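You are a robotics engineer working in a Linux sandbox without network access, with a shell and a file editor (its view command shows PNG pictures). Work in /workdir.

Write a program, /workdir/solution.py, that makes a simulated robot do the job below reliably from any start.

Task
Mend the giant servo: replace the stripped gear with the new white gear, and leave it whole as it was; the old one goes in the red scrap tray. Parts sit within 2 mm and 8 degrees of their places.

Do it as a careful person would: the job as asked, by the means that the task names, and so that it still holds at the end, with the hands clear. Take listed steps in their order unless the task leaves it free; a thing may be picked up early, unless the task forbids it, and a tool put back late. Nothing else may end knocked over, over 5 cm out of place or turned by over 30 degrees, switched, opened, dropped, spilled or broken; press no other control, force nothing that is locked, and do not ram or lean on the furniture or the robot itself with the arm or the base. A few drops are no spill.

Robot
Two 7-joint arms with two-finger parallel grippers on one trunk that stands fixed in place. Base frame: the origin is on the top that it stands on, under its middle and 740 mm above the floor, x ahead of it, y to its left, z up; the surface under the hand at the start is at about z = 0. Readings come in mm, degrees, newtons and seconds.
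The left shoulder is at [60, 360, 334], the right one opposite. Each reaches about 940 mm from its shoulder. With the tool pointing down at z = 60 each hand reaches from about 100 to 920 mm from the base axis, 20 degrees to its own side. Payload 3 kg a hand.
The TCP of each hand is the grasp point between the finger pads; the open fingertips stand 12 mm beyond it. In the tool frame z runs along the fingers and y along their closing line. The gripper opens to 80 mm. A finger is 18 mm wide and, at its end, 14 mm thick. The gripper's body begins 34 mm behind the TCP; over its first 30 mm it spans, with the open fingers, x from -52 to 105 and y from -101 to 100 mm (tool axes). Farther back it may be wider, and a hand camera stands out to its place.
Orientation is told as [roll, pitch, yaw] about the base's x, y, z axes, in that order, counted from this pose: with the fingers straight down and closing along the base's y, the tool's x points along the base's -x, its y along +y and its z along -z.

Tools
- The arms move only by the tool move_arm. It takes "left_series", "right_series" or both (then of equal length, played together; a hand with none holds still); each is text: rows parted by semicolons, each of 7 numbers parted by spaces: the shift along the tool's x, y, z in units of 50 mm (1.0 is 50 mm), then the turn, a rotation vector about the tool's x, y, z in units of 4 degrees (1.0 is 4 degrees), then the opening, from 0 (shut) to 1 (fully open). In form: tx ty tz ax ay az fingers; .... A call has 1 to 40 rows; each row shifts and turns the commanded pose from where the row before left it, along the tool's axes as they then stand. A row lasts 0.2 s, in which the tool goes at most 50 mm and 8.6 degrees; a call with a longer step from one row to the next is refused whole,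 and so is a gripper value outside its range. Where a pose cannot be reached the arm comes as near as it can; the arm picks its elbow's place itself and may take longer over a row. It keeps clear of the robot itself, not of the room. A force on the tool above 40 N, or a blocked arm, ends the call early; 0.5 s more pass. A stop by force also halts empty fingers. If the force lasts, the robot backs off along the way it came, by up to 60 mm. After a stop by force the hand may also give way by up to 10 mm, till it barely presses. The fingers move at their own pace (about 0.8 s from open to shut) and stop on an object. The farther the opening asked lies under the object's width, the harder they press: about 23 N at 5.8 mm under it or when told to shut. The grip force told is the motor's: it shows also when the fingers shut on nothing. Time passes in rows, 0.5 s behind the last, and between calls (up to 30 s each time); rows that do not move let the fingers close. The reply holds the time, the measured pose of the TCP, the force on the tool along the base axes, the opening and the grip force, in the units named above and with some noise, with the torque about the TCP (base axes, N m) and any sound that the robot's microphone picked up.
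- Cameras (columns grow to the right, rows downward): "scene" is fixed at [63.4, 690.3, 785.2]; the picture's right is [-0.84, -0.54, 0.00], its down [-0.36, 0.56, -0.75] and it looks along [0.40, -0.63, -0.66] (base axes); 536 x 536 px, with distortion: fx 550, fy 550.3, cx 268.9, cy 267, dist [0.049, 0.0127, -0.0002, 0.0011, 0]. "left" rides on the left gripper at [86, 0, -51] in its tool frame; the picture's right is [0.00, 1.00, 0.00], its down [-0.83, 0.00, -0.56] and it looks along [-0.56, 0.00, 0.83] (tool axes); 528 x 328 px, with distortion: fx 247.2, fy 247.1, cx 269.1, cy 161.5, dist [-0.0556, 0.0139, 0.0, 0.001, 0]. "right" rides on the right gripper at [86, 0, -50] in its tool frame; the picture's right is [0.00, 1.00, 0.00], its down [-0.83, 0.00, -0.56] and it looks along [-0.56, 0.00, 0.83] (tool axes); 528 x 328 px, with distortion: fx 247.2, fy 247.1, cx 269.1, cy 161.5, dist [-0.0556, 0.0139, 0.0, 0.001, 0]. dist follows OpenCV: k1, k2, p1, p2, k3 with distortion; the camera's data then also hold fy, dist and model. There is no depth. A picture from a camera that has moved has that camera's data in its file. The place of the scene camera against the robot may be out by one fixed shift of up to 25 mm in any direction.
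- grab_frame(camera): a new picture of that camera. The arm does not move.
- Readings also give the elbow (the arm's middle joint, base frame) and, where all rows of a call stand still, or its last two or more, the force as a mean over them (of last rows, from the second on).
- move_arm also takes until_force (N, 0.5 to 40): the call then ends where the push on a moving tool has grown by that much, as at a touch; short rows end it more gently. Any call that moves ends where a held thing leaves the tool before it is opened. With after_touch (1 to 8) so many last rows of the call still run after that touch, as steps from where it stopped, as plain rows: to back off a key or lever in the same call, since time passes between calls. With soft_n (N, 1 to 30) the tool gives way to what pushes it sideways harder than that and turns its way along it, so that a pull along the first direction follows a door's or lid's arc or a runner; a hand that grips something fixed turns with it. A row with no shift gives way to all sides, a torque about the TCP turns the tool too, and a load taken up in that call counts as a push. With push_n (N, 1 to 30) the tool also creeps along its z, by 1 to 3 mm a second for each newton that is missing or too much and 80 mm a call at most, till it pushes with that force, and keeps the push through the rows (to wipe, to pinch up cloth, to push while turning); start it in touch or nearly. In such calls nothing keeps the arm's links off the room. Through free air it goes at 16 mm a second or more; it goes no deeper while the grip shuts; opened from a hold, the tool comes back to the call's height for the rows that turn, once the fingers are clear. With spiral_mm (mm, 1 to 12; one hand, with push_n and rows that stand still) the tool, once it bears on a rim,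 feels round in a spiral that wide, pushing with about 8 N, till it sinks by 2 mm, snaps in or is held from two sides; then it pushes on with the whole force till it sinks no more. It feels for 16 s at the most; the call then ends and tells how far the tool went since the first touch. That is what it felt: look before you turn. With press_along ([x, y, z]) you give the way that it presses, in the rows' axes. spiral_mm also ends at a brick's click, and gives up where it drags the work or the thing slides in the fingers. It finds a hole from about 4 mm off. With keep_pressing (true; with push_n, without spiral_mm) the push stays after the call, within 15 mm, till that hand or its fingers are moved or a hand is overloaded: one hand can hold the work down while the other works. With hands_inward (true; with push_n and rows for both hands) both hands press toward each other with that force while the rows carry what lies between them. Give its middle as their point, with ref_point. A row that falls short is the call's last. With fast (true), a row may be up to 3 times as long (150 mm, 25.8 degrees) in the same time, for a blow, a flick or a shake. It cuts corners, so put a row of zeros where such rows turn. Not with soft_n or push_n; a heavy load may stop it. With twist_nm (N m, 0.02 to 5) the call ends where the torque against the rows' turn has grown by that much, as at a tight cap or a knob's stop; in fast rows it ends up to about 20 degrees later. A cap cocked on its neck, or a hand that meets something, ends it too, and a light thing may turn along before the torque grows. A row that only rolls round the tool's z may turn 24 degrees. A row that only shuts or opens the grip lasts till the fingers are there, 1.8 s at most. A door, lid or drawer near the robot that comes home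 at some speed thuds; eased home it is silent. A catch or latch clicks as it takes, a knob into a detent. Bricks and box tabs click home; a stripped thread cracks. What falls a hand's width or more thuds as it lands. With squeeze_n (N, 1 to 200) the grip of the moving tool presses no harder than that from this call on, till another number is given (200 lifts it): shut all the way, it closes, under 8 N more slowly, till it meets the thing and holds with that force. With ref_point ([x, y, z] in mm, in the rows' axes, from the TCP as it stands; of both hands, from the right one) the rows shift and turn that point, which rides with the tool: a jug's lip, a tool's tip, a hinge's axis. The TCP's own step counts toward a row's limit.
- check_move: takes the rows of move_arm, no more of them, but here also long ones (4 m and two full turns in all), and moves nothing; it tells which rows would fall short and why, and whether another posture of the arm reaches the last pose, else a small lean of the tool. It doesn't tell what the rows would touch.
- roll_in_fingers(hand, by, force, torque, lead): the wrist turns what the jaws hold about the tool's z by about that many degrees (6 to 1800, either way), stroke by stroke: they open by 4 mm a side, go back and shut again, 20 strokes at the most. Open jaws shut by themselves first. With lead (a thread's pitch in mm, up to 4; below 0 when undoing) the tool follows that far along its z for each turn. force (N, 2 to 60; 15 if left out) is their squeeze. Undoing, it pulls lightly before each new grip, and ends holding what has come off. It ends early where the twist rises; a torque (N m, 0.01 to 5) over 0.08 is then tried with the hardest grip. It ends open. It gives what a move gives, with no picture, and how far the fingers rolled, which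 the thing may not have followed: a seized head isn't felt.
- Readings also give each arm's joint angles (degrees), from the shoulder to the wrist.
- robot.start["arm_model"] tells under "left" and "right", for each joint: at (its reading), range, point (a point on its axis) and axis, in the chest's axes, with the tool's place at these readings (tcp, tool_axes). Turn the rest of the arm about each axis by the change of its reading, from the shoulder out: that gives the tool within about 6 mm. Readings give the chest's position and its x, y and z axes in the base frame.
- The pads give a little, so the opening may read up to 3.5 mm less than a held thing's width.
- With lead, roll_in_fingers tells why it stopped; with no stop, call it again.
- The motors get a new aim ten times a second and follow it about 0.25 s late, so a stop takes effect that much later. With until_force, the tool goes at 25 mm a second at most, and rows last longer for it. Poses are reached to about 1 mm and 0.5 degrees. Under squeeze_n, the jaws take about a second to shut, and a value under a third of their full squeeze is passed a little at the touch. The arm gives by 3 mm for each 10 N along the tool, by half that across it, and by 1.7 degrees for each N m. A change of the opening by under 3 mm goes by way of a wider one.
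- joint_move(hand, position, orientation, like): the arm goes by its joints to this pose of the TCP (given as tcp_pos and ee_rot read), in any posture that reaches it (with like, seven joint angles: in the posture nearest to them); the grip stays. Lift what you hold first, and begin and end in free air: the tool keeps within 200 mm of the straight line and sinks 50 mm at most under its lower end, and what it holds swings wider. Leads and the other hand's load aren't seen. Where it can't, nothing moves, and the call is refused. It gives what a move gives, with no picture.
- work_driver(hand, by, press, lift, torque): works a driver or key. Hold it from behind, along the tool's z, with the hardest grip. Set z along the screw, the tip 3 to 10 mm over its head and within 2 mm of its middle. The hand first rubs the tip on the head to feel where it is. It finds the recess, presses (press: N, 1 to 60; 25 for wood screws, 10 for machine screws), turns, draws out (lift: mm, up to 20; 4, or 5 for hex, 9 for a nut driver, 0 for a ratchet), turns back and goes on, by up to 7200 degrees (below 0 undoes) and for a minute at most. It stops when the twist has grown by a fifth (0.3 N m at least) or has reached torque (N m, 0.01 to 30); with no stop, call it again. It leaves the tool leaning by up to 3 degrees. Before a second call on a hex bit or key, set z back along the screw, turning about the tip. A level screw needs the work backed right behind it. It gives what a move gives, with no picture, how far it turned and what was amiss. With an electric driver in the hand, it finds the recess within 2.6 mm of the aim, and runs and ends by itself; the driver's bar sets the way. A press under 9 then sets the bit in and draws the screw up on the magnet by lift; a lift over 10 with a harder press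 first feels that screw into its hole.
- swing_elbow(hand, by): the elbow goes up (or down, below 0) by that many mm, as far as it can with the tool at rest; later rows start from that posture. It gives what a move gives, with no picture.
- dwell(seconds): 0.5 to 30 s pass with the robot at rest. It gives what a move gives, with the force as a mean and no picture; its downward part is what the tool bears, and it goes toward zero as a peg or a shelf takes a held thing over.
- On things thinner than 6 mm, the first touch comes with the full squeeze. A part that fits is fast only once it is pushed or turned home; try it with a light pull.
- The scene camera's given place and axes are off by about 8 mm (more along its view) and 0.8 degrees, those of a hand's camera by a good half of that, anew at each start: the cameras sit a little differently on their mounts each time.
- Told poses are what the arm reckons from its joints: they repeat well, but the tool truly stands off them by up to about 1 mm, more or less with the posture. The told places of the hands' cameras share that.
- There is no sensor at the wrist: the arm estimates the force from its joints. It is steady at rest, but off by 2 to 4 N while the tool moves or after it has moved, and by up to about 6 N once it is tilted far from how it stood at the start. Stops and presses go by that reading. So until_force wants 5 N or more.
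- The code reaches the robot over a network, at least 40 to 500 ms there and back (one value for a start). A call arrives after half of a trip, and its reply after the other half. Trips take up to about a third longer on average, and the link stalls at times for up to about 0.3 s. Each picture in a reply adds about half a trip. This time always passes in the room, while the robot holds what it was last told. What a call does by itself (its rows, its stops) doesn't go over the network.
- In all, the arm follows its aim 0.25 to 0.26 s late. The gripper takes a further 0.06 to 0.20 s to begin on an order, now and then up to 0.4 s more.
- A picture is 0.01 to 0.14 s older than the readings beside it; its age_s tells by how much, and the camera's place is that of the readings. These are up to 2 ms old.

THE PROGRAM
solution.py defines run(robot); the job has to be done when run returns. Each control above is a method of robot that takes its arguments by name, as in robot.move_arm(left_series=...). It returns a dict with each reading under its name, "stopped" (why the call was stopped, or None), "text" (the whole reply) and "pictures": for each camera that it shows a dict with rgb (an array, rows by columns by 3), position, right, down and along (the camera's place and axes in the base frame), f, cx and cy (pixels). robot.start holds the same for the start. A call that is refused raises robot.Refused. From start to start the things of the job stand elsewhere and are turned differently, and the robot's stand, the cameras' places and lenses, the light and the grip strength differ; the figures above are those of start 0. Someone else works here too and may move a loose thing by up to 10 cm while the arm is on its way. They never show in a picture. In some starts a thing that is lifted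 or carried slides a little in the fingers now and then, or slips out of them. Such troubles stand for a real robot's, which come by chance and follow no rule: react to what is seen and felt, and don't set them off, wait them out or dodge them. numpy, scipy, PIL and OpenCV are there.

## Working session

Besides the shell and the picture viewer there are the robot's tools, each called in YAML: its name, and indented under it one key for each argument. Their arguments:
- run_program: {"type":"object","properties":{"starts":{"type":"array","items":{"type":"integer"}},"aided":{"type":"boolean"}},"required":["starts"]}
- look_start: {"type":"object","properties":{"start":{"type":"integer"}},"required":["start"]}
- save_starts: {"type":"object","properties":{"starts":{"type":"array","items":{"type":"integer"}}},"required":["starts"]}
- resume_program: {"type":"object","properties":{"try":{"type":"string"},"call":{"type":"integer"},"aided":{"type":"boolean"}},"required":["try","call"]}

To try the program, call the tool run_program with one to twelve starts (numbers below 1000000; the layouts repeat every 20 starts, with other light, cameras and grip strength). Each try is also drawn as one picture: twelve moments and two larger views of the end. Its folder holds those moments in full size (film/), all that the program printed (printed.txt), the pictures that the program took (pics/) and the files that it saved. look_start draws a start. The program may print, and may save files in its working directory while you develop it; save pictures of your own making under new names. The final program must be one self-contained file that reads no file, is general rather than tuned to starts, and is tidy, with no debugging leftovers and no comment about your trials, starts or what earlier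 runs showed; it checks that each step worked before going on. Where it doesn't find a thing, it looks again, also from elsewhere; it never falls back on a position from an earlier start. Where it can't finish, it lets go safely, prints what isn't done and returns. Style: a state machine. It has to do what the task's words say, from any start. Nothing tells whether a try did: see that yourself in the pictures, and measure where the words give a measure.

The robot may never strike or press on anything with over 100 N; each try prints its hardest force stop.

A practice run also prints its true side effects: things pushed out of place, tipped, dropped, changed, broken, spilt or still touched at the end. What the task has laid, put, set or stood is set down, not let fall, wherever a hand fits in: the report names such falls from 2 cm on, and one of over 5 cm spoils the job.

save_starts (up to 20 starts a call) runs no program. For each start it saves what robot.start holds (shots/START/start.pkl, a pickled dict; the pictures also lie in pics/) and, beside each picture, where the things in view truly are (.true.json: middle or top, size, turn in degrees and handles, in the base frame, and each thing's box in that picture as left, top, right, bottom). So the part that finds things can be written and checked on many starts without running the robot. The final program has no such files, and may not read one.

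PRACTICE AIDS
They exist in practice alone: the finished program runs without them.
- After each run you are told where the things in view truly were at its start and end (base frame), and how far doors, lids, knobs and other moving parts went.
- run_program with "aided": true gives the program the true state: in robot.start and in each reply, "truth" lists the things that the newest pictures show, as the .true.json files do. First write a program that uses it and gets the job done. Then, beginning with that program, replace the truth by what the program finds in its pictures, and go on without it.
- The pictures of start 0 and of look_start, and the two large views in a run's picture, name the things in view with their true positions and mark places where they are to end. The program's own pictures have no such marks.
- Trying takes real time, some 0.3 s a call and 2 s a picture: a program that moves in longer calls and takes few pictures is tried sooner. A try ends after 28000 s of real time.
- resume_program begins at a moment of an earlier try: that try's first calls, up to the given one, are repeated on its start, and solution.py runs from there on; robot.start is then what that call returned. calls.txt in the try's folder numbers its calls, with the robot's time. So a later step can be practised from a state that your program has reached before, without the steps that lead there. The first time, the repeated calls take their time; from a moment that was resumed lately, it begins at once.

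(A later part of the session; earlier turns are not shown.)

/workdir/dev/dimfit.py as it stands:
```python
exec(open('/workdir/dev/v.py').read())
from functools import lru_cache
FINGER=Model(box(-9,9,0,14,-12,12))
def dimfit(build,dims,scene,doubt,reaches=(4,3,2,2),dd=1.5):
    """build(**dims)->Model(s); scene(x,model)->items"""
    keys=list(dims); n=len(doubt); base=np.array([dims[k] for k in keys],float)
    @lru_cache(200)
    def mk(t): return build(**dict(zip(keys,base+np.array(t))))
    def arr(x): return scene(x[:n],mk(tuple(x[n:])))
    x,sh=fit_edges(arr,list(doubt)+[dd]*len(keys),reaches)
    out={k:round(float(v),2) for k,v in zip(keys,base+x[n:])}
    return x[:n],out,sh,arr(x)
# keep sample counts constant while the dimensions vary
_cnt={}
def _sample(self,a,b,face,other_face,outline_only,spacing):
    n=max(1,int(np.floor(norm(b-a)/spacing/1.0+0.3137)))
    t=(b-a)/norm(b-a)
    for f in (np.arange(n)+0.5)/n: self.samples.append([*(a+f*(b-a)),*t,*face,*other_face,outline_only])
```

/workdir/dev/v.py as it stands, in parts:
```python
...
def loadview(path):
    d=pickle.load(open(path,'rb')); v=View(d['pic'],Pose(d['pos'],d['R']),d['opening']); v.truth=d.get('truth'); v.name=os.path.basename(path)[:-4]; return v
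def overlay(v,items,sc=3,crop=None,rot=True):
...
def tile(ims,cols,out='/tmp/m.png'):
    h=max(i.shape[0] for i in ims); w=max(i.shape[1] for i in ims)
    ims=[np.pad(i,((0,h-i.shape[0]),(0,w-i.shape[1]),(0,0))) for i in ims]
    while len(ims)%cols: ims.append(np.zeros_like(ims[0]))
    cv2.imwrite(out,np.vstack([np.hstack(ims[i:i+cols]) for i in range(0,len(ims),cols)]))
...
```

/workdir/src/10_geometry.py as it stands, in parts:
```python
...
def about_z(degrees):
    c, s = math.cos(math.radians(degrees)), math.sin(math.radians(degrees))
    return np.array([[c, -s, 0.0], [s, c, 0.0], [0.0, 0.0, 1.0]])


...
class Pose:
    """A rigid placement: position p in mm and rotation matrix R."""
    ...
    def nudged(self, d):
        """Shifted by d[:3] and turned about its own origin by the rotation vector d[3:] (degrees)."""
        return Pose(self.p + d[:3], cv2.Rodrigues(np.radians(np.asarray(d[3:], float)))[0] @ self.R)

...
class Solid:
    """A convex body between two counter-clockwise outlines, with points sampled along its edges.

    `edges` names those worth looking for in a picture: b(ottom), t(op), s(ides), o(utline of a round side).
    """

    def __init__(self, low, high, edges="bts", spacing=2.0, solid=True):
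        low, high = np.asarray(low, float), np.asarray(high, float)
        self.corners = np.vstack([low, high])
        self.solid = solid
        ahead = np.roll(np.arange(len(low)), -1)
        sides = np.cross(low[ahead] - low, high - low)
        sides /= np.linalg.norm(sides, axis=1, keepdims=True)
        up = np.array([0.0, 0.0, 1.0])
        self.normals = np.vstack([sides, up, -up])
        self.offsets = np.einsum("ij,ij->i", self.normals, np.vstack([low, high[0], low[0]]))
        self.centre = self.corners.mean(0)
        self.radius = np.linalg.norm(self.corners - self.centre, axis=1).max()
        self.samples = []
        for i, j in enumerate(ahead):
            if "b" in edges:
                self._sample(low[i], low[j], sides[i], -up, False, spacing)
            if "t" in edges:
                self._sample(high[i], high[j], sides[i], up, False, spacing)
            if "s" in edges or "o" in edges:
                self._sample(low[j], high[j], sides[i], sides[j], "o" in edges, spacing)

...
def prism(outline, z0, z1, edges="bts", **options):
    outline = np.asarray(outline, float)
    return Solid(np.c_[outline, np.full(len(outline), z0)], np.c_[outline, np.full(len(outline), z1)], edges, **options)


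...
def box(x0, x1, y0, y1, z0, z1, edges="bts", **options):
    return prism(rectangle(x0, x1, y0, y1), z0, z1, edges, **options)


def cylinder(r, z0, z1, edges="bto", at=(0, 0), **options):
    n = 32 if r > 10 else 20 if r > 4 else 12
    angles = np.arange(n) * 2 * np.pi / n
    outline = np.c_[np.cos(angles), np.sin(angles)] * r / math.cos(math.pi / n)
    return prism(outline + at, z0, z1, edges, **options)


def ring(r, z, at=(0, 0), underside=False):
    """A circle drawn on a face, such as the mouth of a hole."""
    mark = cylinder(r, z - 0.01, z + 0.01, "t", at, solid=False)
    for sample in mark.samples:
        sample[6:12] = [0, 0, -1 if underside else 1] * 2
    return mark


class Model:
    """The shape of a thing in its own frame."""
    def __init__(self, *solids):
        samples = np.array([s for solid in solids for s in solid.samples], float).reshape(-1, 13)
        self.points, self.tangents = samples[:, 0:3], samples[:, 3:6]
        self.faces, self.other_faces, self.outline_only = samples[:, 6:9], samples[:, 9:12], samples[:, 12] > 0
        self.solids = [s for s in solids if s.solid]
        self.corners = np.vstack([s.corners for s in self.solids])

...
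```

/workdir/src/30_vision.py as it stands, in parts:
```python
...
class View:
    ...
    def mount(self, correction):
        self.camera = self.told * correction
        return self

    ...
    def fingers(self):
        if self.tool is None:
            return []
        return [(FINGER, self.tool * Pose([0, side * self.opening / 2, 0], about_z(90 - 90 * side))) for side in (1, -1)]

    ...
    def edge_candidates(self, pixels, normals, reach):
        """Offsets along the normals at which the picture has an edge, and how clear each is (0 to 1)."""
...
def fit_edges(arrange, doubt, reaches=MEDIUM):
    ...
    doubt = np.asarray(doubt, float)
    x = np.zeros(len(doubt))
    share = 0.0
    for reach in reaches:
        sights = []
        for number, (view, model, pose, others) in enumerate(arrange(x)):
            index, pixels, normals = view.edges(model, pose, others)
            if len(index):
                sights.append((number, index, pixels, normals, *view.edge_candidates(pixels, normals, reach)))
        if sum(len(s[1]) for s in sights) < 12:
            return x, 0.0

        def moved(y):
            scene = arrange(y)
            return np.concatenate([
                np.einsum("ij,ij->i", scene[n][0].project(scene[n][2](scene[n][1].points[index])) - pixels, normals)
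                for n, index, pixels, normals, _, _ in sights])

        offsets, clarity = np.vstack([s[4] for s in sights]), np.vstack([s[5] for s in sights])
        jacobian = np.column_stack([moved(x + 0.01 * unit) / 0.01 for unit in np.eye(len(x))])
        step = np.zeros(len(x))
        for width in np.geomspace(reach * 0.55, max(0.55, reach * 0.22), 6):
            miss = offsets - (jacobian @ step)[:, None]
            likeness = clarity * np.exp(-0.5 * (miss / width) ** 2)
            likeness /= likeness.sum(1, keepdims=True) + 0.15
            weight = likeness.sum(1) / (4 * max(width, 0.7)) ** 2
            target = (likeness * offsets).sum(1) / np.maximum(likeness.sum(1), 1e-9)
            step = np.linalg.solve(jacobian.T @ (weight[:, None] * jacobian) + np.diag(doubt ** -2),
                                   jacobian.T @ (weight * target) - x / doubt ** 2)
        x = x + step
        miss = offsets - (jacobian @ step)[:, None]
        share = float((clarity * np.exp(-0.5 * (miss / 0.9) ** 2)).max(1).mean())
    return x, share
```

View /tmp/m.png

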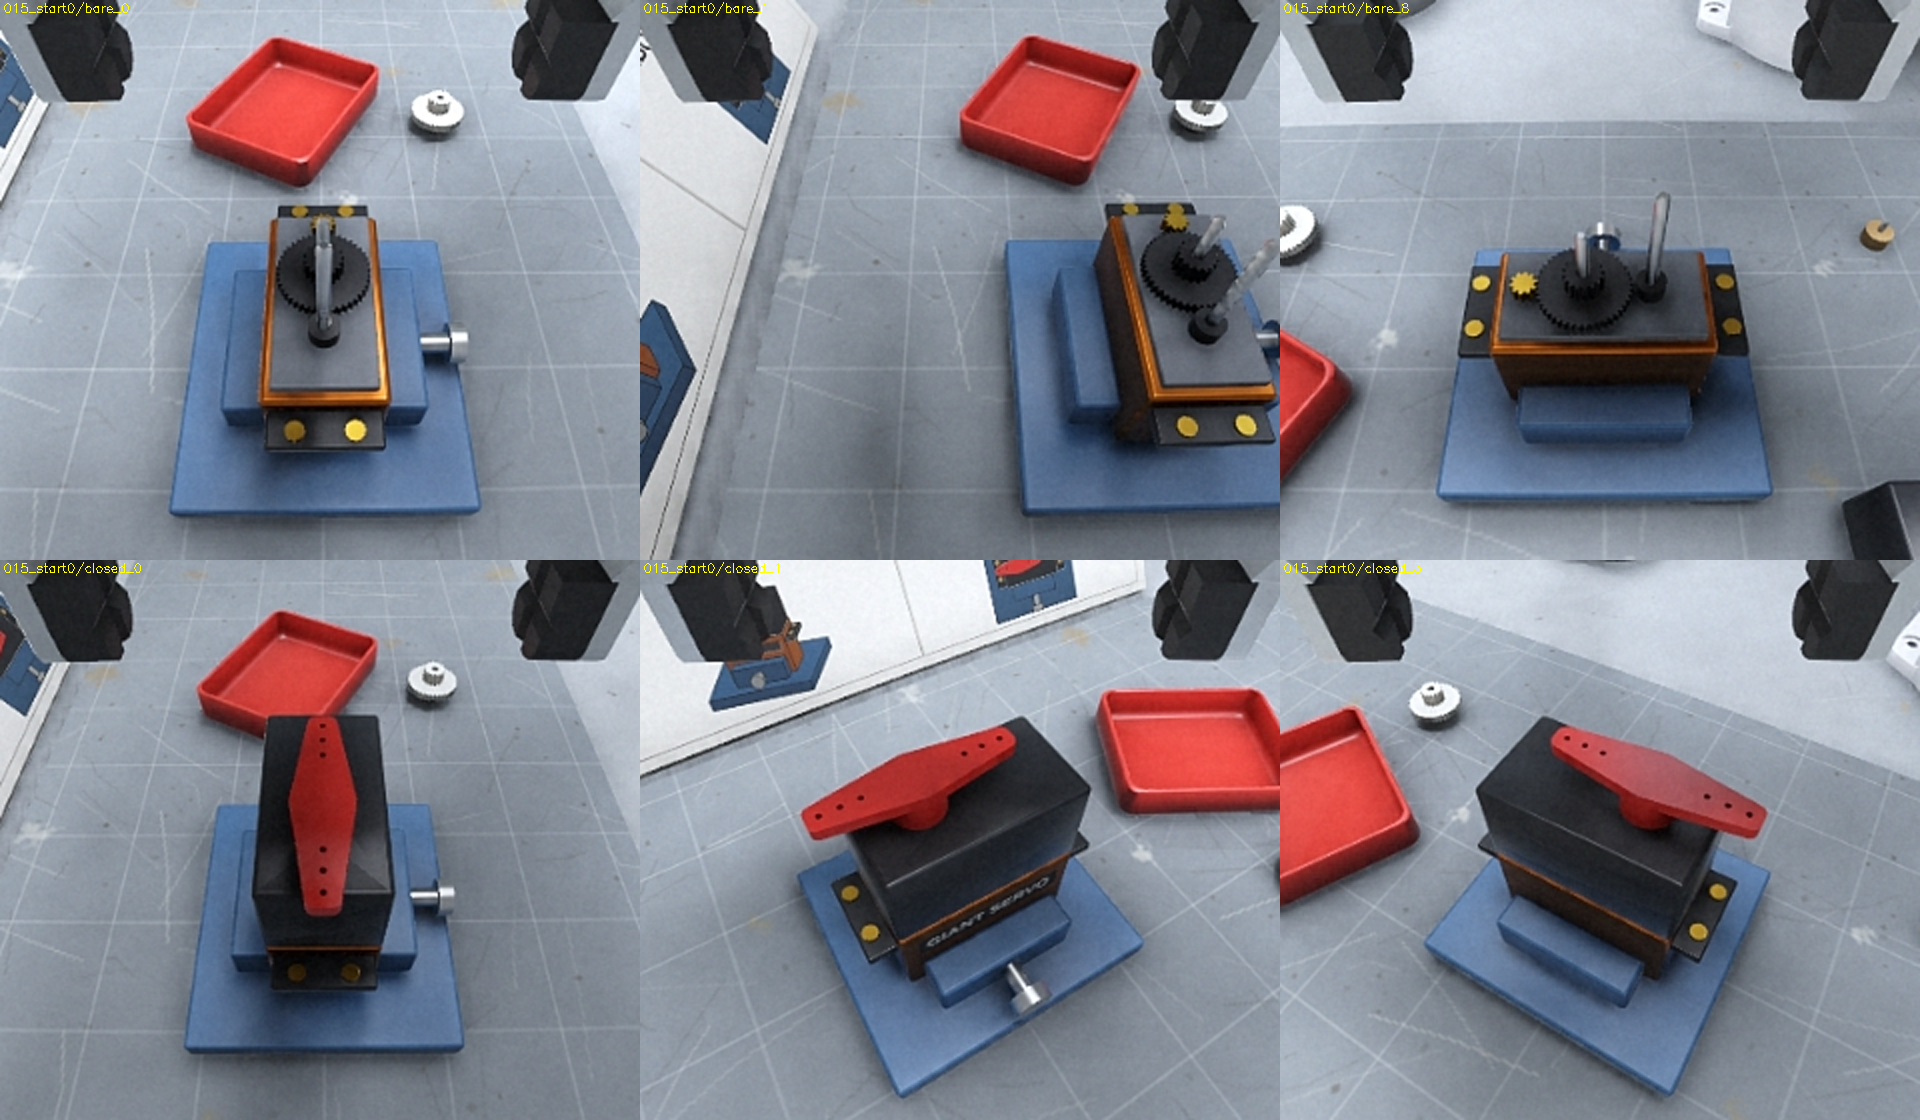

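```bash
cd /workdir && cat > dev/m3.py <<'EOF'
exec(open('/workdir/dev/dimfit.py').read())
D='runs/015_start0/'
x0=np.load('/tmp/x0.npy'); 
bare=[loadview(p) for p in sorted(glob.glob(D+'bare_*.pkl'))]
closed=[loadview(p) for p in sorted(glob.glob(D+'closed_*.pkl'))]
def build(px,py,pz,jx0,jx1,jy,jz,bx,by,fx,fy,fz,sr,dx,dy,dz,cx,cy,hr,kz):
    base=[box(-px,px,-py,py,0,pz,'t',spacing=3.1),box(jx0,jx1,-jy,jy,pz,jz,'ts',spacing=3.1),box(-jx1,-jx0,-jy,jy,pz,jz,'ts',spacing=3.1),
      box(-bx,bx,-by,by,pz,58,'ts',spacing=3.1),box(-fx,fx,-fy,fy,fz-3,fz,'t',spacing=2.1)]+[ring(sr,kz,(a*9,b*43)) for a in (-1,1) for b in (-1,1)]+[box(-64,-34,-7,7,16,32,'')]
    deck=[box(-dx,dx,-dy,dy,58,dz,'t',spacing=2.1),cylinder(15,62,67,'',(0,-5.7)),cylinder(2,62,107,'',(0,16)),cylinder(6,62,92,'',(0,-5.7))]
    cov=[box(-cx,cx,-cy,cy,58,96,spacing=2.7),box(-9,9,-16,48,98,112,'')]
    return Model(*base,*deck),Model(*base,*cov)
dims=dict(px=55,py=60,pz=12,jx0=20.5,jx1=36,jy=30,jz=32,bx=20,by=36.5,fx=17.5,fy=47.5,fz=52,sr=3,dx=16.5,dy=33,dz=62,cx=20,cy=36.5,hr=6,kz=52.2)
def scene(x,M):
    c=Pose().nudged(x0[:6]+x[:6]); s1=Pose([356.65+x[6],189.9+x[7],12],about_z(0.22+x[8])); s2=Pose([356.65+x[9],189.5+x[10],12],about_z(x[11]))
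    return [(v.mount(c),M[0],s1,v.fingers()) for v in bare]+[(v.mount(c),M[1],s2,v.fingers()) for v in closed]
t=time.time()
x,d,sh,items=dimfit(build,dims,scene,[1,1,1,.2,.2,.2,1,1,.5,1,1,.5],(5,4,3,2,2)); print(x,d,sh,time.time()-t)
np.save('/tmp/c0.npy',x0[:6]+x[:6]); print(x0[:6]+x[:6])
tile([overlay(i[0],[i[1:]],3,(620,640)) for i in [items[k] for k in (0,6,8,9,10,12)]],3)
EOF
python3 dev/m3.py
```

```text
[ 0.03  0.9  -1.18  0.01 -0.02 -0.04  0.    0.    0.04  0.49 -0.07  0.1 ] {'px': 53.86, 'py': 58.92, 'pz': 14.37, 'jx0': 21.76, 'jx1': 35.95, 'jy': 29.36, 'jz': 34.05, 'bx': 19.47, 'by': 35.9, 'fx': 17.8, 'fy': 48.04, 'fz': 51.5, 'sr': 2.9, 'dx': 16.39, 'dy': 32.79, 'dz': 61.76, 'cx': 19.71, 'cy': 35.09, 'hr': 6.0, 'kz': 53.74} 0.7208985367912223 1.407341718673706
[ 0.28 -3.07  0.9   0.08  0.18  0.2 ]
```

View /tmp/m.png

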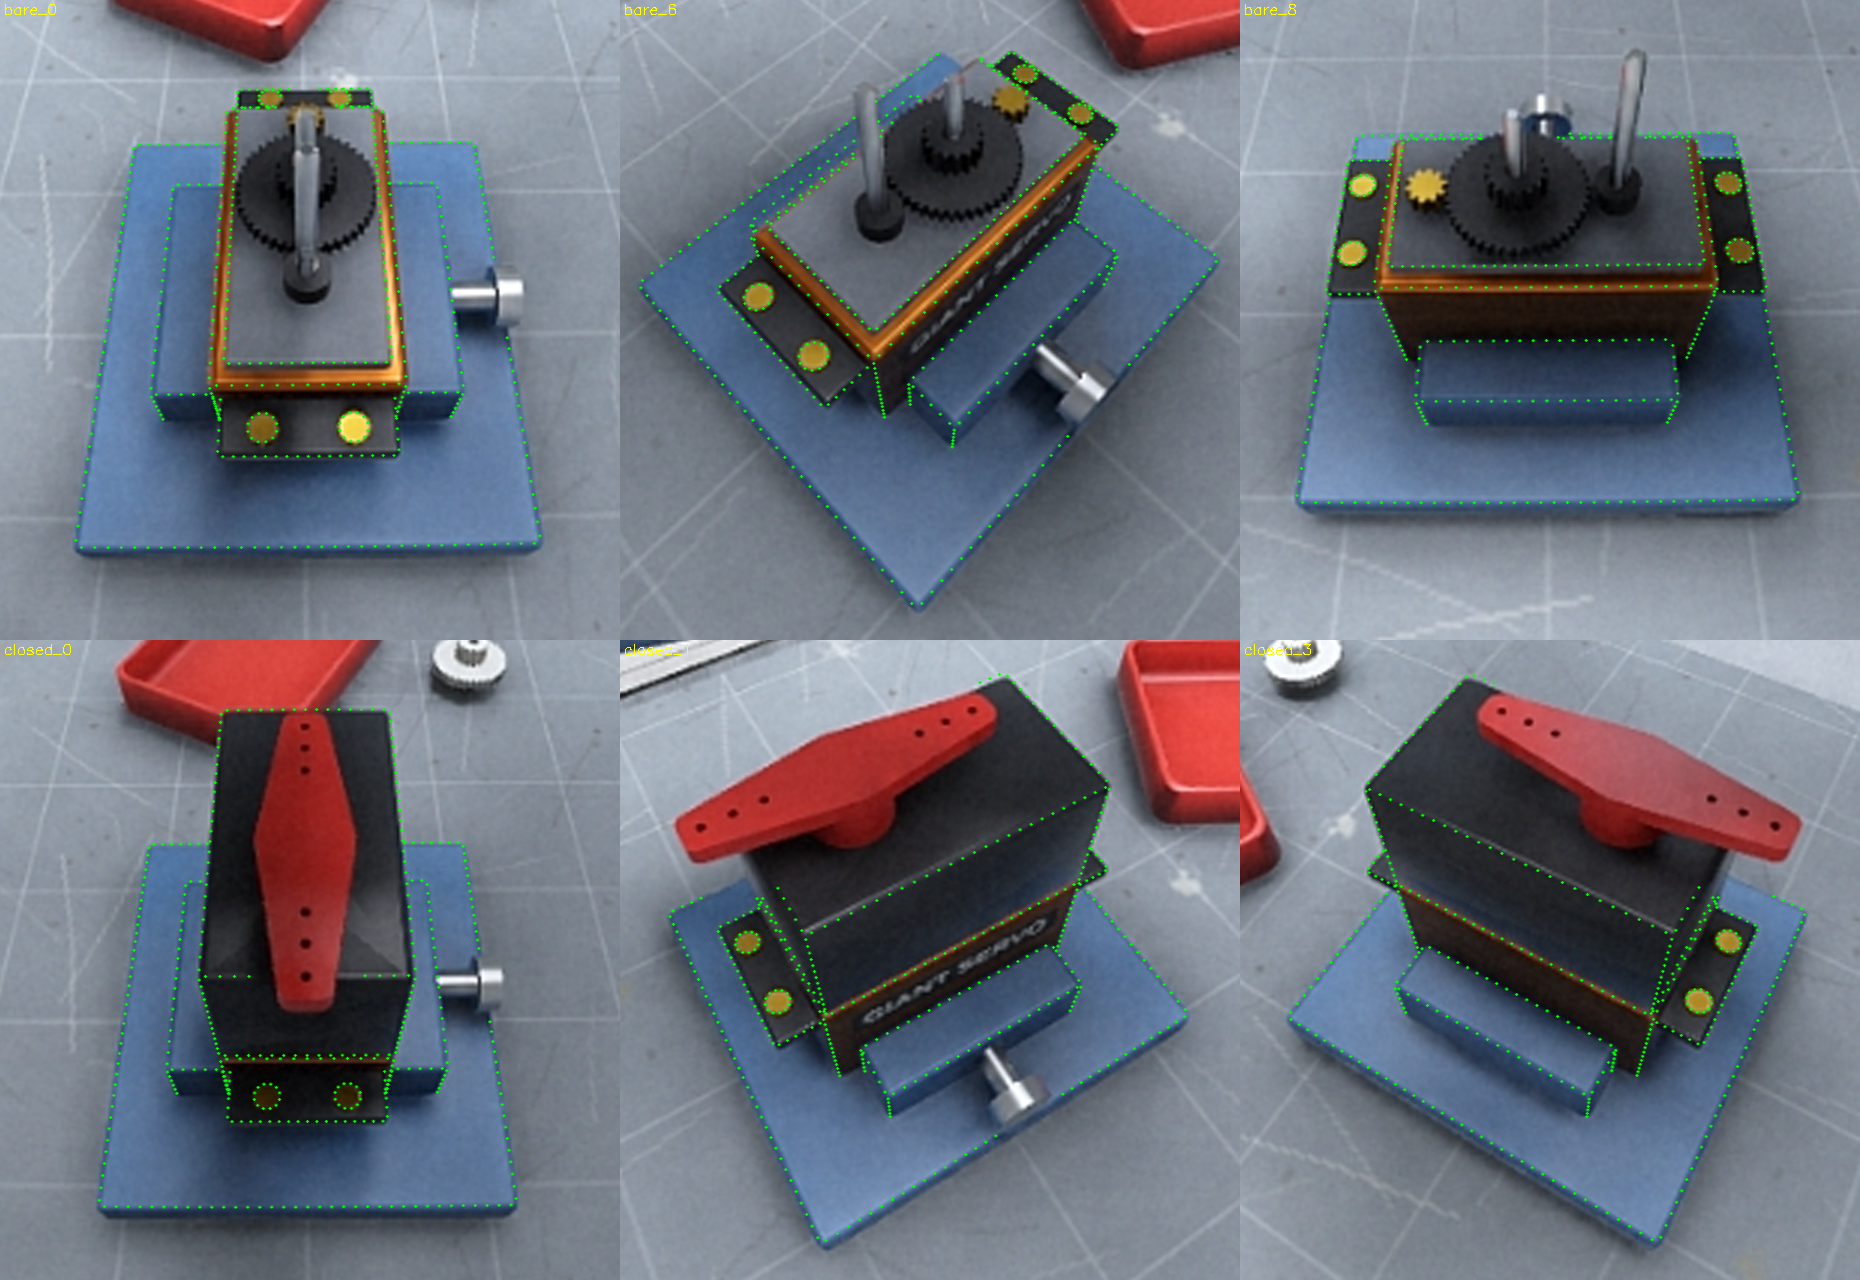

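```bash
cd /workdir && python3 - <<'EOF'
import re
s=open('src/10_geometry.py').read()
s=s.replace('''    `edges` names those worth looking for in a picture: b(ottom), t(op), s(ides), o(utline of a round side).
    """

    def __init__(self, low, high, edges="bts", spacing=2.0, solid=True):''','''    `edges` names those worth looking for in a picture: b(ottom), t(op), s(ides), o(utline of a round side);
    `trust` is their weight in a fit.
    """

    def __init__(self, low, high, edges="bts", spacing=2.0, trust=1.0, solid=True):''')
s=s.replace("        self.solid = solid\n","        self.trust, self.solid = trust, solid\n")
s=s.replace('''def ring(r, z, at=(0, 0), underside=False):
    """A circle drawn on a face, such as the mouth of a hole."""
    mark = cylinder(r, z - 0.01, z + 0.01, "t", at, solid=False)''','''def ring(r, z, at=(0, 0), underside=False, trust=4.0):
    """A circle drawn on a face, such as the mouth of a hole."""
    mark = cylinder(r, z - 0.01, z + 0.01, "t", at, trust=trust, solid=False)''')
s=s.replace("        self.solids = [s for s in solids if s.solid]\n","        self.trust = np.array([solid.trust for solid in solids for _ in solid.samples])\n        self.solids = [s for s in solids if s.solid]\n")
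open('src/10_geometry.py','w').write(s)
s=open('src/30_vision.py').read()
s=s.replace("sights.append((number, index, pixels, normals, *view.edge_candidates(pixels, normals, reach)))","sights.append((number, index, pixels, normals, *view.edge_candidates(pixels, normals, reach),\n                               model.trust[index]))")
s=s.replace("for n, index, pixels, normals, _, _ in sights])","for n, index, pixels, normals, *_ in sights])")
s=s.replace("        jacobian = np.column_stack","        trust = np.concatenate([s[6] for s in sights])\n        jacobian = np.column_stack")
s=s.replace("weight = likeness.sum(1) / (4","weight = trust * likeness.sum(1) / (4")
open('src/30_vision.py','w').write(s)
EOF
cat > dev/m4.py <<'EOF'
exec(open('/workdir/dev/dimfit.py').read())
D='runs/015_start0/'
x0=np.load('/tmp/c0.npy')
bare=[loadview(p) for p in sorted(glob.glob(D+'bare_*.pkl'))]
closed=[loadview(p) for p in sorted(glob.glob(D+'closed_*.pkl'))]
def build(sr,kz,h1,h2,h3,hr):
    base=[box(-20,20,-36.5,36.5,0,58,'')]+[ring(sr,kz,(a*9,b*43),trust=30) for a in (-1,1) for b in (-1,1)]
    deck=[box(-16,16,-33,33,58,62,''),cylinder(15,62,67,'',(0,-5.7)),cylinder(2.5,62,107,'',(0,16)),cylinder(6,62,92,'',(0,-5.7)),cylinder(5,62,67,'',(0,-25))]
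    cov=[box(-20,20,-36.5,36.5,58,96,'')]
    arm=Model(box(-9,9,-32,32,0,13.9,''),*[ring(hr,14,(0,s*h),trust=30) for s in (-1,1) for h in (h1,h2,h3)])
    return Model(*base,*deck),Model(*base,*cov),arm
dims=dict(sr=2.9,kz=53.5,h1=17.5,h2=23,h3=28.5,hr=1.0)
def scene(x,M):
    c=Pose().nudged(x0[:6]+x[:6]); s1=Pose([356.65+x[6],189.9+x[7],12],about_z(0.22+x[8])); s2=Pose([357.1+x[9],189.5+x[10],12],about_z(x[11]))
    return [(v.mount(c),M[0],s1,v.fingers()) for v in bare]+[(v.mount(c),M[1],s2,v.fingers()) for v in closed]+[(v,M[2],s2*Pose([x[12],16+x[13],98],about_z(x[14])),[]) for v in closed]
x,d,sh,items=dimfit(build,dims,scene,[3,3,3,.3,.3,.3,1,1,.5,1,1,.5,1,1,1],(2,2,2,2,2)); print(x,d,sh)
np.save('/tmp/c0b.npy',x0[:6]+x[:6]); print(x0[:6]+x[:6])
tile([overlay(i[0],[i[1:]],4,(420,420)) for i in items[-4:]],4)
EOF
python3 dev/m4.py
```

```text
[-0.23  0.26 -0.27  0.06  0.08  0.07 -0.   -0.06 -0.02  0.18  0.02  0.12 -0.06 -0.63 -0.12] {'sr': 2.9, 'kz': 53.87, 'h1': 15.99, 'h2': 21.99, 'h3': 27.99, 'hr': 0.89} 0.9048951569283443
[ 0.04 -2.81  0.63  0.14  0.26  0.28]
```

View /tmp/m.png

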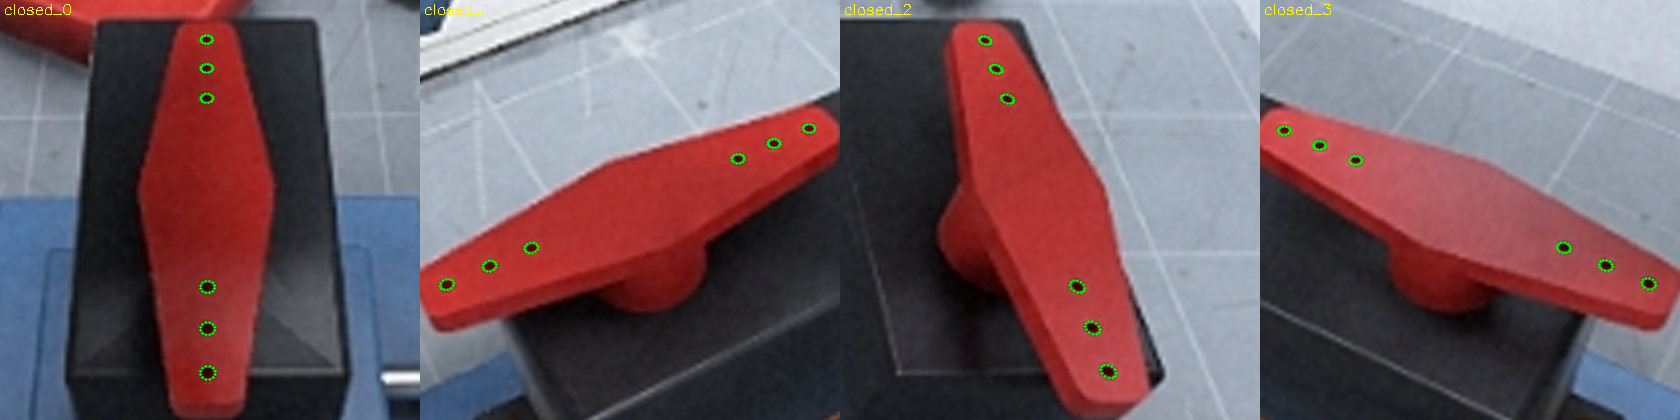

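```bash
cd /workdir && cat > dev/m5.py <<'EOF'
exec(open('/workdir/dev/dimfit.py').read())
D='runs/015_start0/'
c=Pose().nudged(np.load('/tmp/c0b.npy'))
def L(*pats): return [loadview(p).mount(c) for pat in pats for p in sorted(glob.glob(D+pat+'.pkl'))]
FINGER=Model(box(-10,10,-2,16,-14,12.5,''),box(-10,10,8,40,-40,-8,''))
ims=[]
def part(name,build,dims,views,p0,yaw=0,show=(0,1),reaches=(5,4,3,2,2,2),size=(400,400),sc=4):
    def scene(x,M): return [(v,M,Pose([p0[0]+x[0],p0[1]+x[1],p0[2]+x[3]],about_z(yaw+x[2])),v.fingers()) for v in views]
    x,d,sh,items=dimfit(build,dims,scene,[2,2,2,0.02],reaches,1.0); print(name,x,d,round(sh,2))
    for k in show: ims.append(overlay(items[k][0],[items[k][1:]],sc,size))
def gear(H):
    def b(R,h,r,rb,top): return Model(cylinder(R,0,h,spacing=1.7),cylinder(r,h,top,'to',spacing=1.7),ring(rb,top))
    return b
P=L('parts_*')
part('brass',gear(17),dict(R=14.5,h=6,r=6.3,rb=2.3,top=17),[P[k] for k in (0,1,3,4)]+L('put_105_20','put_98_18'),(441.6,475,12),show=(1,4,5))
part('stripped',gear(13),dict(R=14.5,h=5,r=6.3,rb=2.3,top=13),[P[k] for k in (0,1,3,4)]+L('put_98_18'),(406.6,439.5,12),show=(1,2))
part('white',gear(13),dict(R=14.5,h=5,r=6.3,rb=2.3,top=13),L('tray_*'),(287,30,20),show=(1,))
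def outg(R,h,r,h2,r2,rb,top): return Model(cylinder(R,0,h,spacing=1.7),cylinder(r,h,h2,'to',spacing=1.7),cylinder(r2,h2,top,'to',spacing=1.7),ring(rb,top))
part('output',outg,dict(R=14.5,h=8,r=6,h2=16,r2=4.5,rb=2.3,top=26),[P[k] for k in (0,1,3,4)],(361.3,423,12),show=(0,1))
part('output',outg,dict(R=14.5,h=8,r=6,h2=16,r2=4.5,rb=2.3,top=26),L('put_114_21'),(396.6,380,12),show=(0,))
def cov(cx,cy,z0,top,hy,hr): return Model(box(-cx,cx,-cy,cy,z0,top,spacing=2.3),ring(hr,top,(0,hy)))
part('cover',cov,dict(cx=20,cy=36,z0=0.5,top=38,hy=15.4,hr=6.3),P+L('put_98_28'),(431.6,315,12),show=(2,3,5),sc=2.5)
def arm(w0,w1,w2,l1,l2,z0,hub,top): 
    o=[(w0,0),(w1,l1),(w2,l2),(-w2,l2),(-w1,l1),(-w0,0),(-w1,-l1),(-w2,-l2),(w2,-l2),(w1,-l1)]
    return Model(prism(o,z0,top,'bt',spacing=2.3),cylinder(hub,0,z0,'bo',spacing=1.7),*[ring(0.9,14,(0,s*h)) for s in (-1,1) for h in (16,22,28)])
part('arm',arm,dict(w0=9,w1=4.3,w2=2.5,l1=30.5,l2=32,z0=9,hub=7.5,top=14),P+L('put_124_14','put_114_21','put_105_20'),(441.6,405,12),show=(3,5,6),sc=2.5)
def tray(a,b,top,ia,ib,a0,b0):
    def rr(a,b,r=4.): return [(a,-b+r),(a,b-r),(a-r,b),(-a+r,b),(-a,b-r),(-a,-b+r),(-a+r,-b),(a-r,-b)]
    lo,hi=np.array(rr(a0,b0)),np.array(rr(a,b))
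    return Model(Solid(np.c_[lo,np.zeros(8)],np.c_[hi,np.full(8,top)],'bt',spacing=3.1),prism(rr(ia,ib,3),top-.01,top+.01,'t',solid=False,spacing=3.1))
part('tray',tray,dict(a=50,b=40,top=22,ia=46.5,ib=36.5,a0=49,b0=39),L('tray_*','bare_0','bare_1','bare_2'),(377,25,12),yaw=62,show=(0,3,4),sc=1.8)
tile(ims,5)
EOF
python3 dev/m5.py
```

```text
brass [-0.11 -0.76  0.01  0.  ] {'R': 14.98, 'h': 6.9, 'r': 6.27, 'rb': 2.17, 'top': 17.38} 0.63
stripped [ 0.57 -0.3  -0.05 -0.  ] {'R': 14.71, 'h': 4.95, 'r': 5.78, 'rb': 2.12, 'top': 13.48} 0.67
white [ 0.52 -0.7   0.04  0.  ] {'R': 15.08, 'h': 4.86, 'r': 6.18, 'rb': 2.08, 'top': 13.36} 0.76
output [ 0.32 -0.78  0.11  0.  ] {'R': 15.01, 'h': 8.23, 'r': 5.9, 'h2': 16.98, 'r2': 4.11, 'rb': 2.12, 'top': 26.41} 0.64
output [ 0.64 -0.23  0.04  0.  ] {'R': 14.93, 'h': 8.57, 'r': 5.86, 'h2': 15.75, 'r2': 4.14, 'rb': 2.15, 'top': 26.66} 0.62
cover [ 0.27  0.16  0.07 -0.  ] {'cx': 19.49, 'cy': 35.75, 'z0': 0.69, 'top': 37.33, 'hy': 14.81, 'hr': 6.59} 0.8
arm [ 0.46 -0.26 -0.04 -0.  ] {'w0': 9.01, 'w1': 4.29, 'w2': 2.61, 'l1': 30.61, 'l2': 32.07, 'z0': 10.03, 'hub': 8.48, 'top': 14.02} 0.81
tray [ 0.58 -0.56 -0.27  0.  ] {'a': 49.44, 'b': 39.69, 'top': 21.75, 'ia': 47.48, 'ib': 37.56, 'a0': 48.45, 'b0': 37.85} 0.7
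```

View /tmp/m.png

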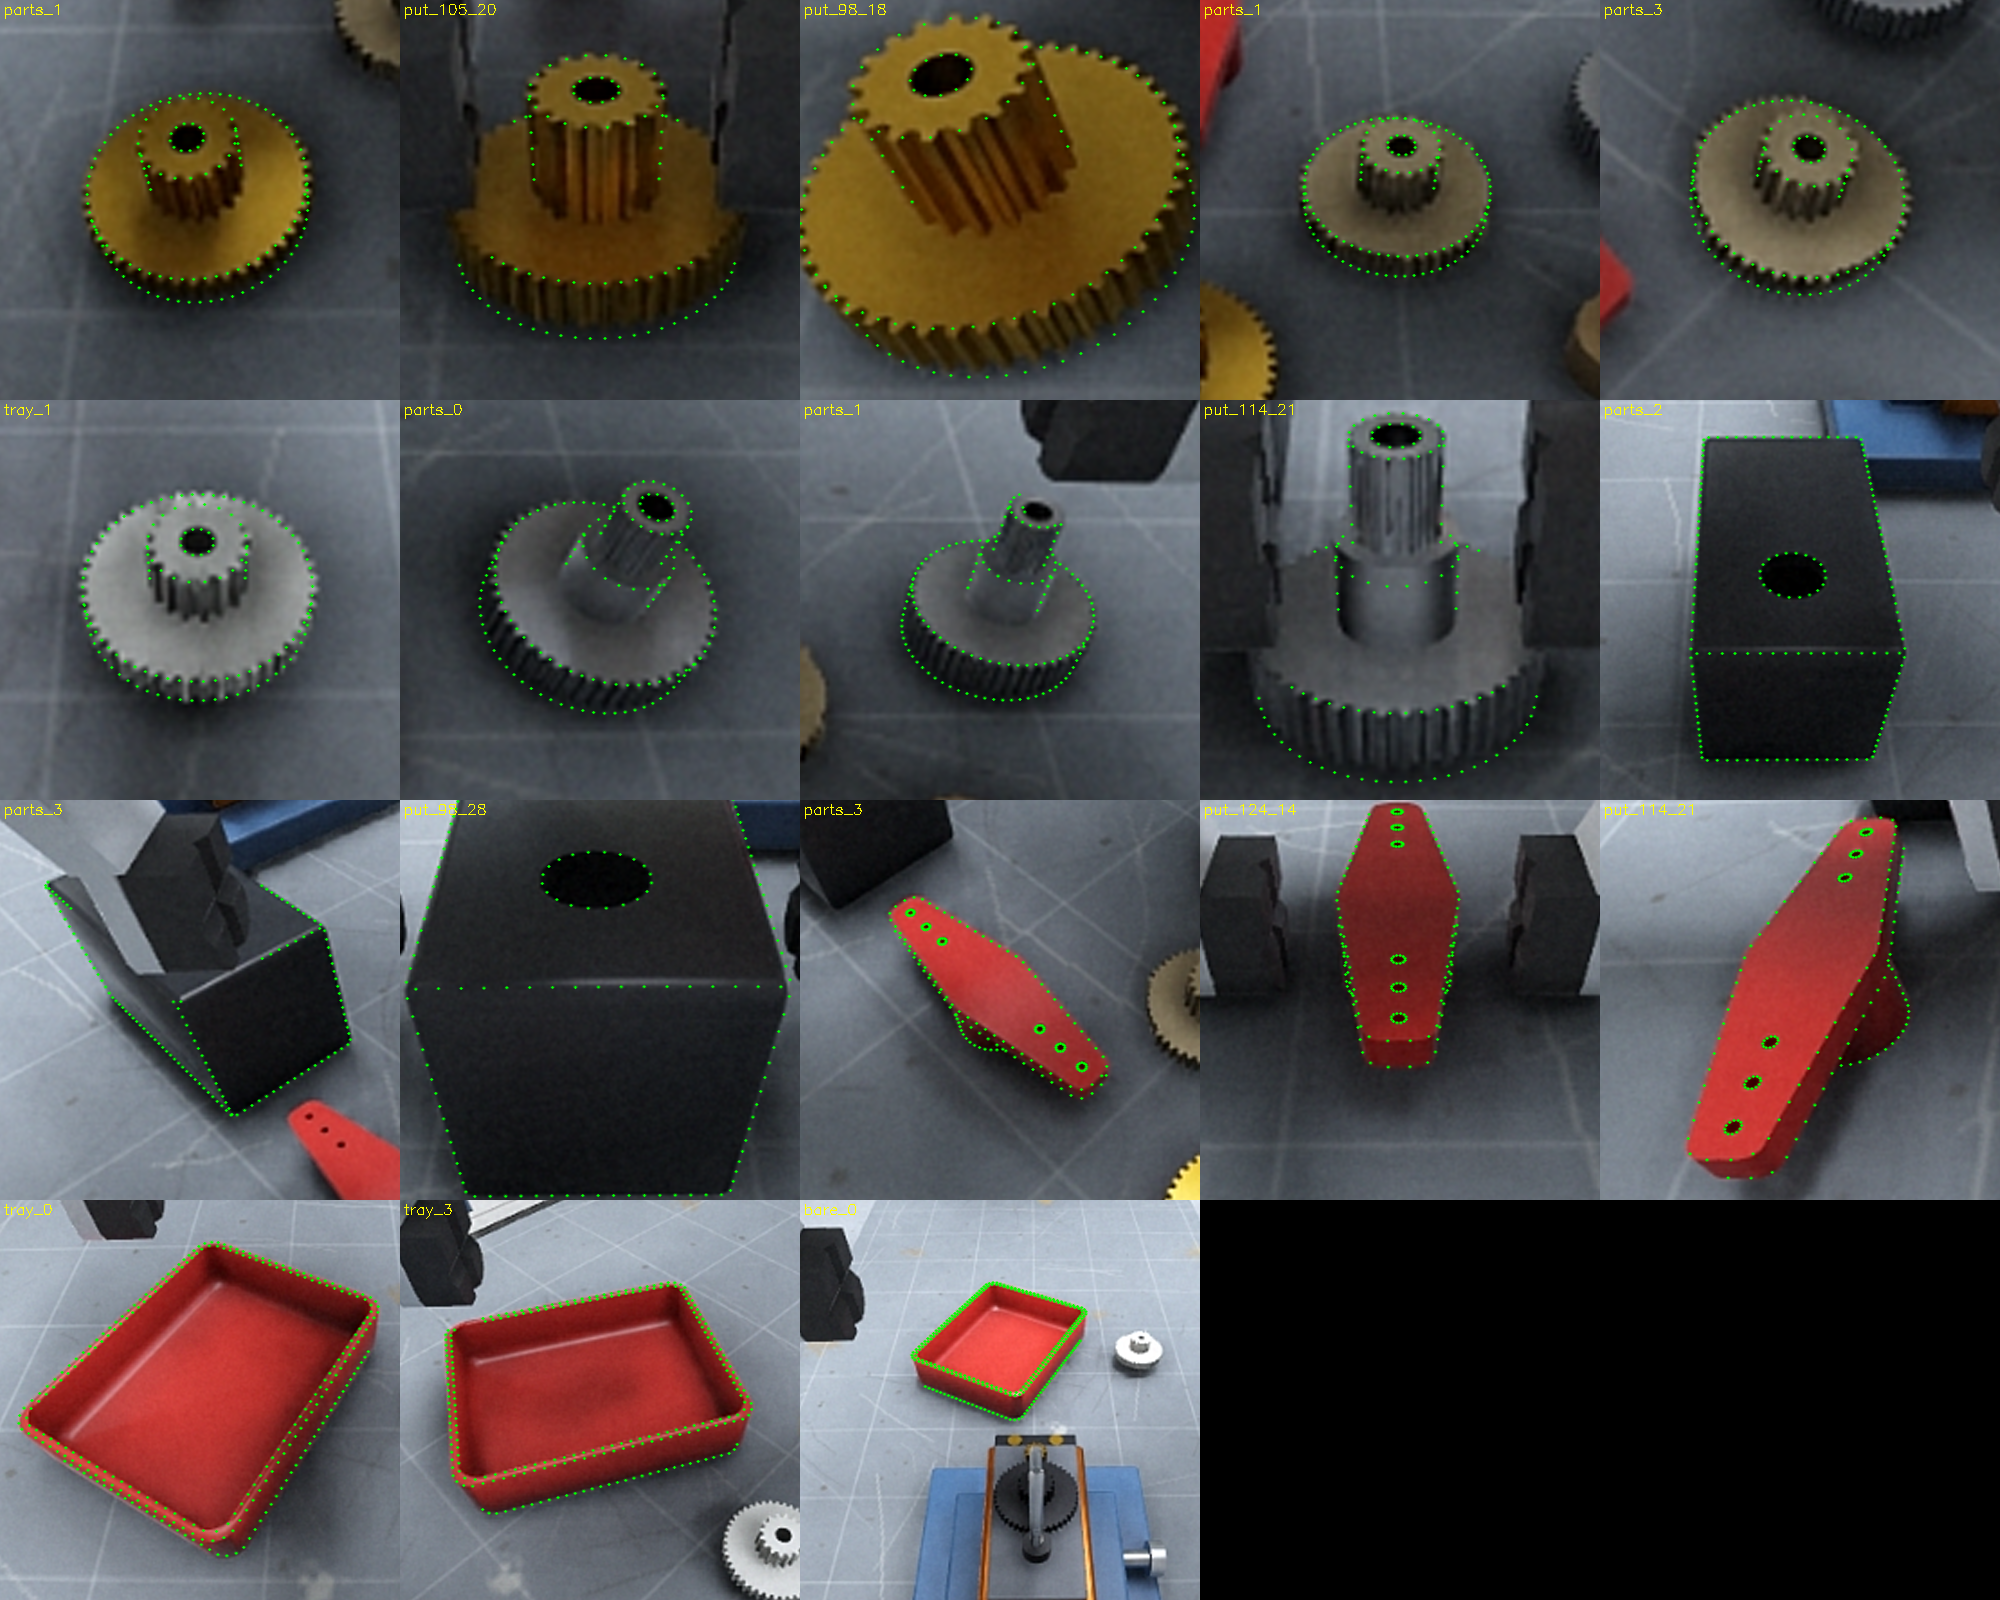

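```bash
cd /workdir && cat > dev/m6.py <<'EOF'
exec(open('/workdir/dev/dimfit.py').read())
D='runs/015_start0/'
c=Pose().nudged(np.load('/tmp/c0b.npy'))
def L(*pats): return [loadview(p).mount(c) for pat in pats for p in sorted(glob.glob(D+pat+'.pkl'))]
FINGER=Model(box(-10,10,-1,16,-14,12.5,''),box(-10,10,8,40,-40,-8,''))
ims=[]
bare=L('bare_*'); closed=L('closed_*')
def build(px,py,pz,jx0,jx1,jy,jz,fx,fy,fz,dx,dy,dz,y1,y2,sr,t1,t2,br,bz,my,mz,mr):
    return Model(box(-px,px,-py,py,0,pz,'t',spacing=3.1),box(jx0,jx1,-jy,jy,pz,jz,'ts',spacing=3.1),box(-jx1,-jx0,-jy,jy,pz,jz,'ts',spacing=3.1),
      box(-20,20,-36.3,36.3,pz,58,''),box(-fx,fx,-fy,fy,fz-3,fz,'t',spacing=2.1),*[ring(2.9,53.85,(a*9,b*43),trust=30) for a in (-1,1) for b in (-1,1)],box(-64,-34,-7,7,16,32,''),
      box(-dx,dx,-dy,dy,58,dz,'t',spacing=2.1),cylinder(14.7,62,67,'',(0,-5.7)),cylinder(6,62,73,'',(0,-5.7)),cylinder(sr,68,t1,'o',(0,y1),spacing=2.1),cylinder(sr,73,t2,'o',(0,y2),spacing=2.1),cylinder(br,62,bz,'bto',(0,y1)),cylinder(mr,62,mz,'t',(0,my)))
dims=dict(px=54,py=59,pz=14.3,jx0=21.7,jx1=36,jy=29.4,jz=34,fx=17.8,fy=48,fz=52,dx=16.4,dy=32.8,dz=62,y1=15.5,y2=-5.7,sr=2,t1=104,t2=88,br=5,bz=68,my=-25,mz=67,mr=4)
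def scene(x,M): return [(v,M,Pose([356.65+x[0],189.85+x[1],12],about_z(0.2+x[2])),v.fingers()) for v in bare]
x,d,sh,items=dimfit(build,dims,scene,[1,1,1],(4,3,2,2,2)); print(x,d,sh)
for k in (6,8,1): ims.append(overlay(items[k][0],[items[k][1:]],4,(640,640)))
S=Pose([356.65+x[0],189.85+x[1],12],about_z(0.2+x[2]))
def gear(R,z0,h,r,top): return Model(cylinder(R,z0,h,spacing=1.7),cylinder(r,h,top,'to',spacing=1.7),ring(2.13,top))
for nm,dims,dz in (('lift_105_20',dict(R=15,z0=0.5,h=6.7,r=6.27,top=17.2),20),('lift_98_18',dict(R=15,z0=0.5,h=5,r=6.,top=13.2),18)):
    v=L(nm)[0]
    def scene(x,M): return [(v,M,Pose(v.tool.p+[x[0],x[1],x[2]-dz]),v.fingers())]
    x,d,sh,items=dimfit(gear,dims,scene,[1,1,.02],(4,3,2,2,2),0.5); print(nm,x,d,sh); ims.append(overlay(v,[items[0][1:]],6,(640,640)))
v=L('lift_114_21')[0]
def outg(R,z0,h,r,h2,r2,top): return Model(cylinder(R,z0,h,spacing=1.7),cylinder(r,h,h2,'to',spacing=1.7),cylinder(r2,h2,top,'to',spacing=1.7),ring(2.13,top))
def scene(x,M): return [(v,M,Pose(v.tool.p+[x[0],x[1],x[2]-21]),v.fingers())]
x,d,sh,items=dimfit(outg,dict(R=15,z0=0.5,h=8,r=5.9,h2=17,r2=4.1,top=26.2),scene,[1,1,.02],(4,3,2,2,2),0.5); print(x,d,sh); ims.append(overlay(v,[items[0][1:]],6,(640,640)))
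tile(ims,3)
EOF
python3 dev/m6.py
```

```text
[ 0.01 -0.    0.  ] {'px': 53.84, 'py': 59.01, 'pz': 14.46, 'jx0': 21.69, 'jx1': 36.0, 'jy': 29.39, 'jz': 34.17, 'fx': 17.75, 'fy': 47.86, 'fz': 51.87, 'dx': 16.42, 'dy': 32.83, 'dz': 61.85, 'y1': 15.62, 'y2': -5.54, 'sr': 1.93, 't1': 104.0, 't2': 88.0, 'br': 4.84, 'bz': 68.34, 'my': -25.39, 'mz': 67.38, 'mr': 3.66} 0.7297633907827652
lift_105_20 [-0.04 -0.91  0.  ] {'R': 14.82, 'z0': 0.82, 'h': 6.65, 'r': 6.21, 'top': 17.18} 0.7080462710582442
lift_98_18 [-0.03 -0.98  0.  ] {'R': 15.02, 'z0': 0.38, 'h': 5.22, 'r': 5.99, 'top': 13.5} 0.6217525963677086
[ 0.1  -1.24  0.  ] {'R': 14.87, 'z0': 0.78, 'h': 7.97, 'r': 5.84, 'h2': 17.09, 'r2': 4.12, 'top': 26.28} 0.7053674029143644
```

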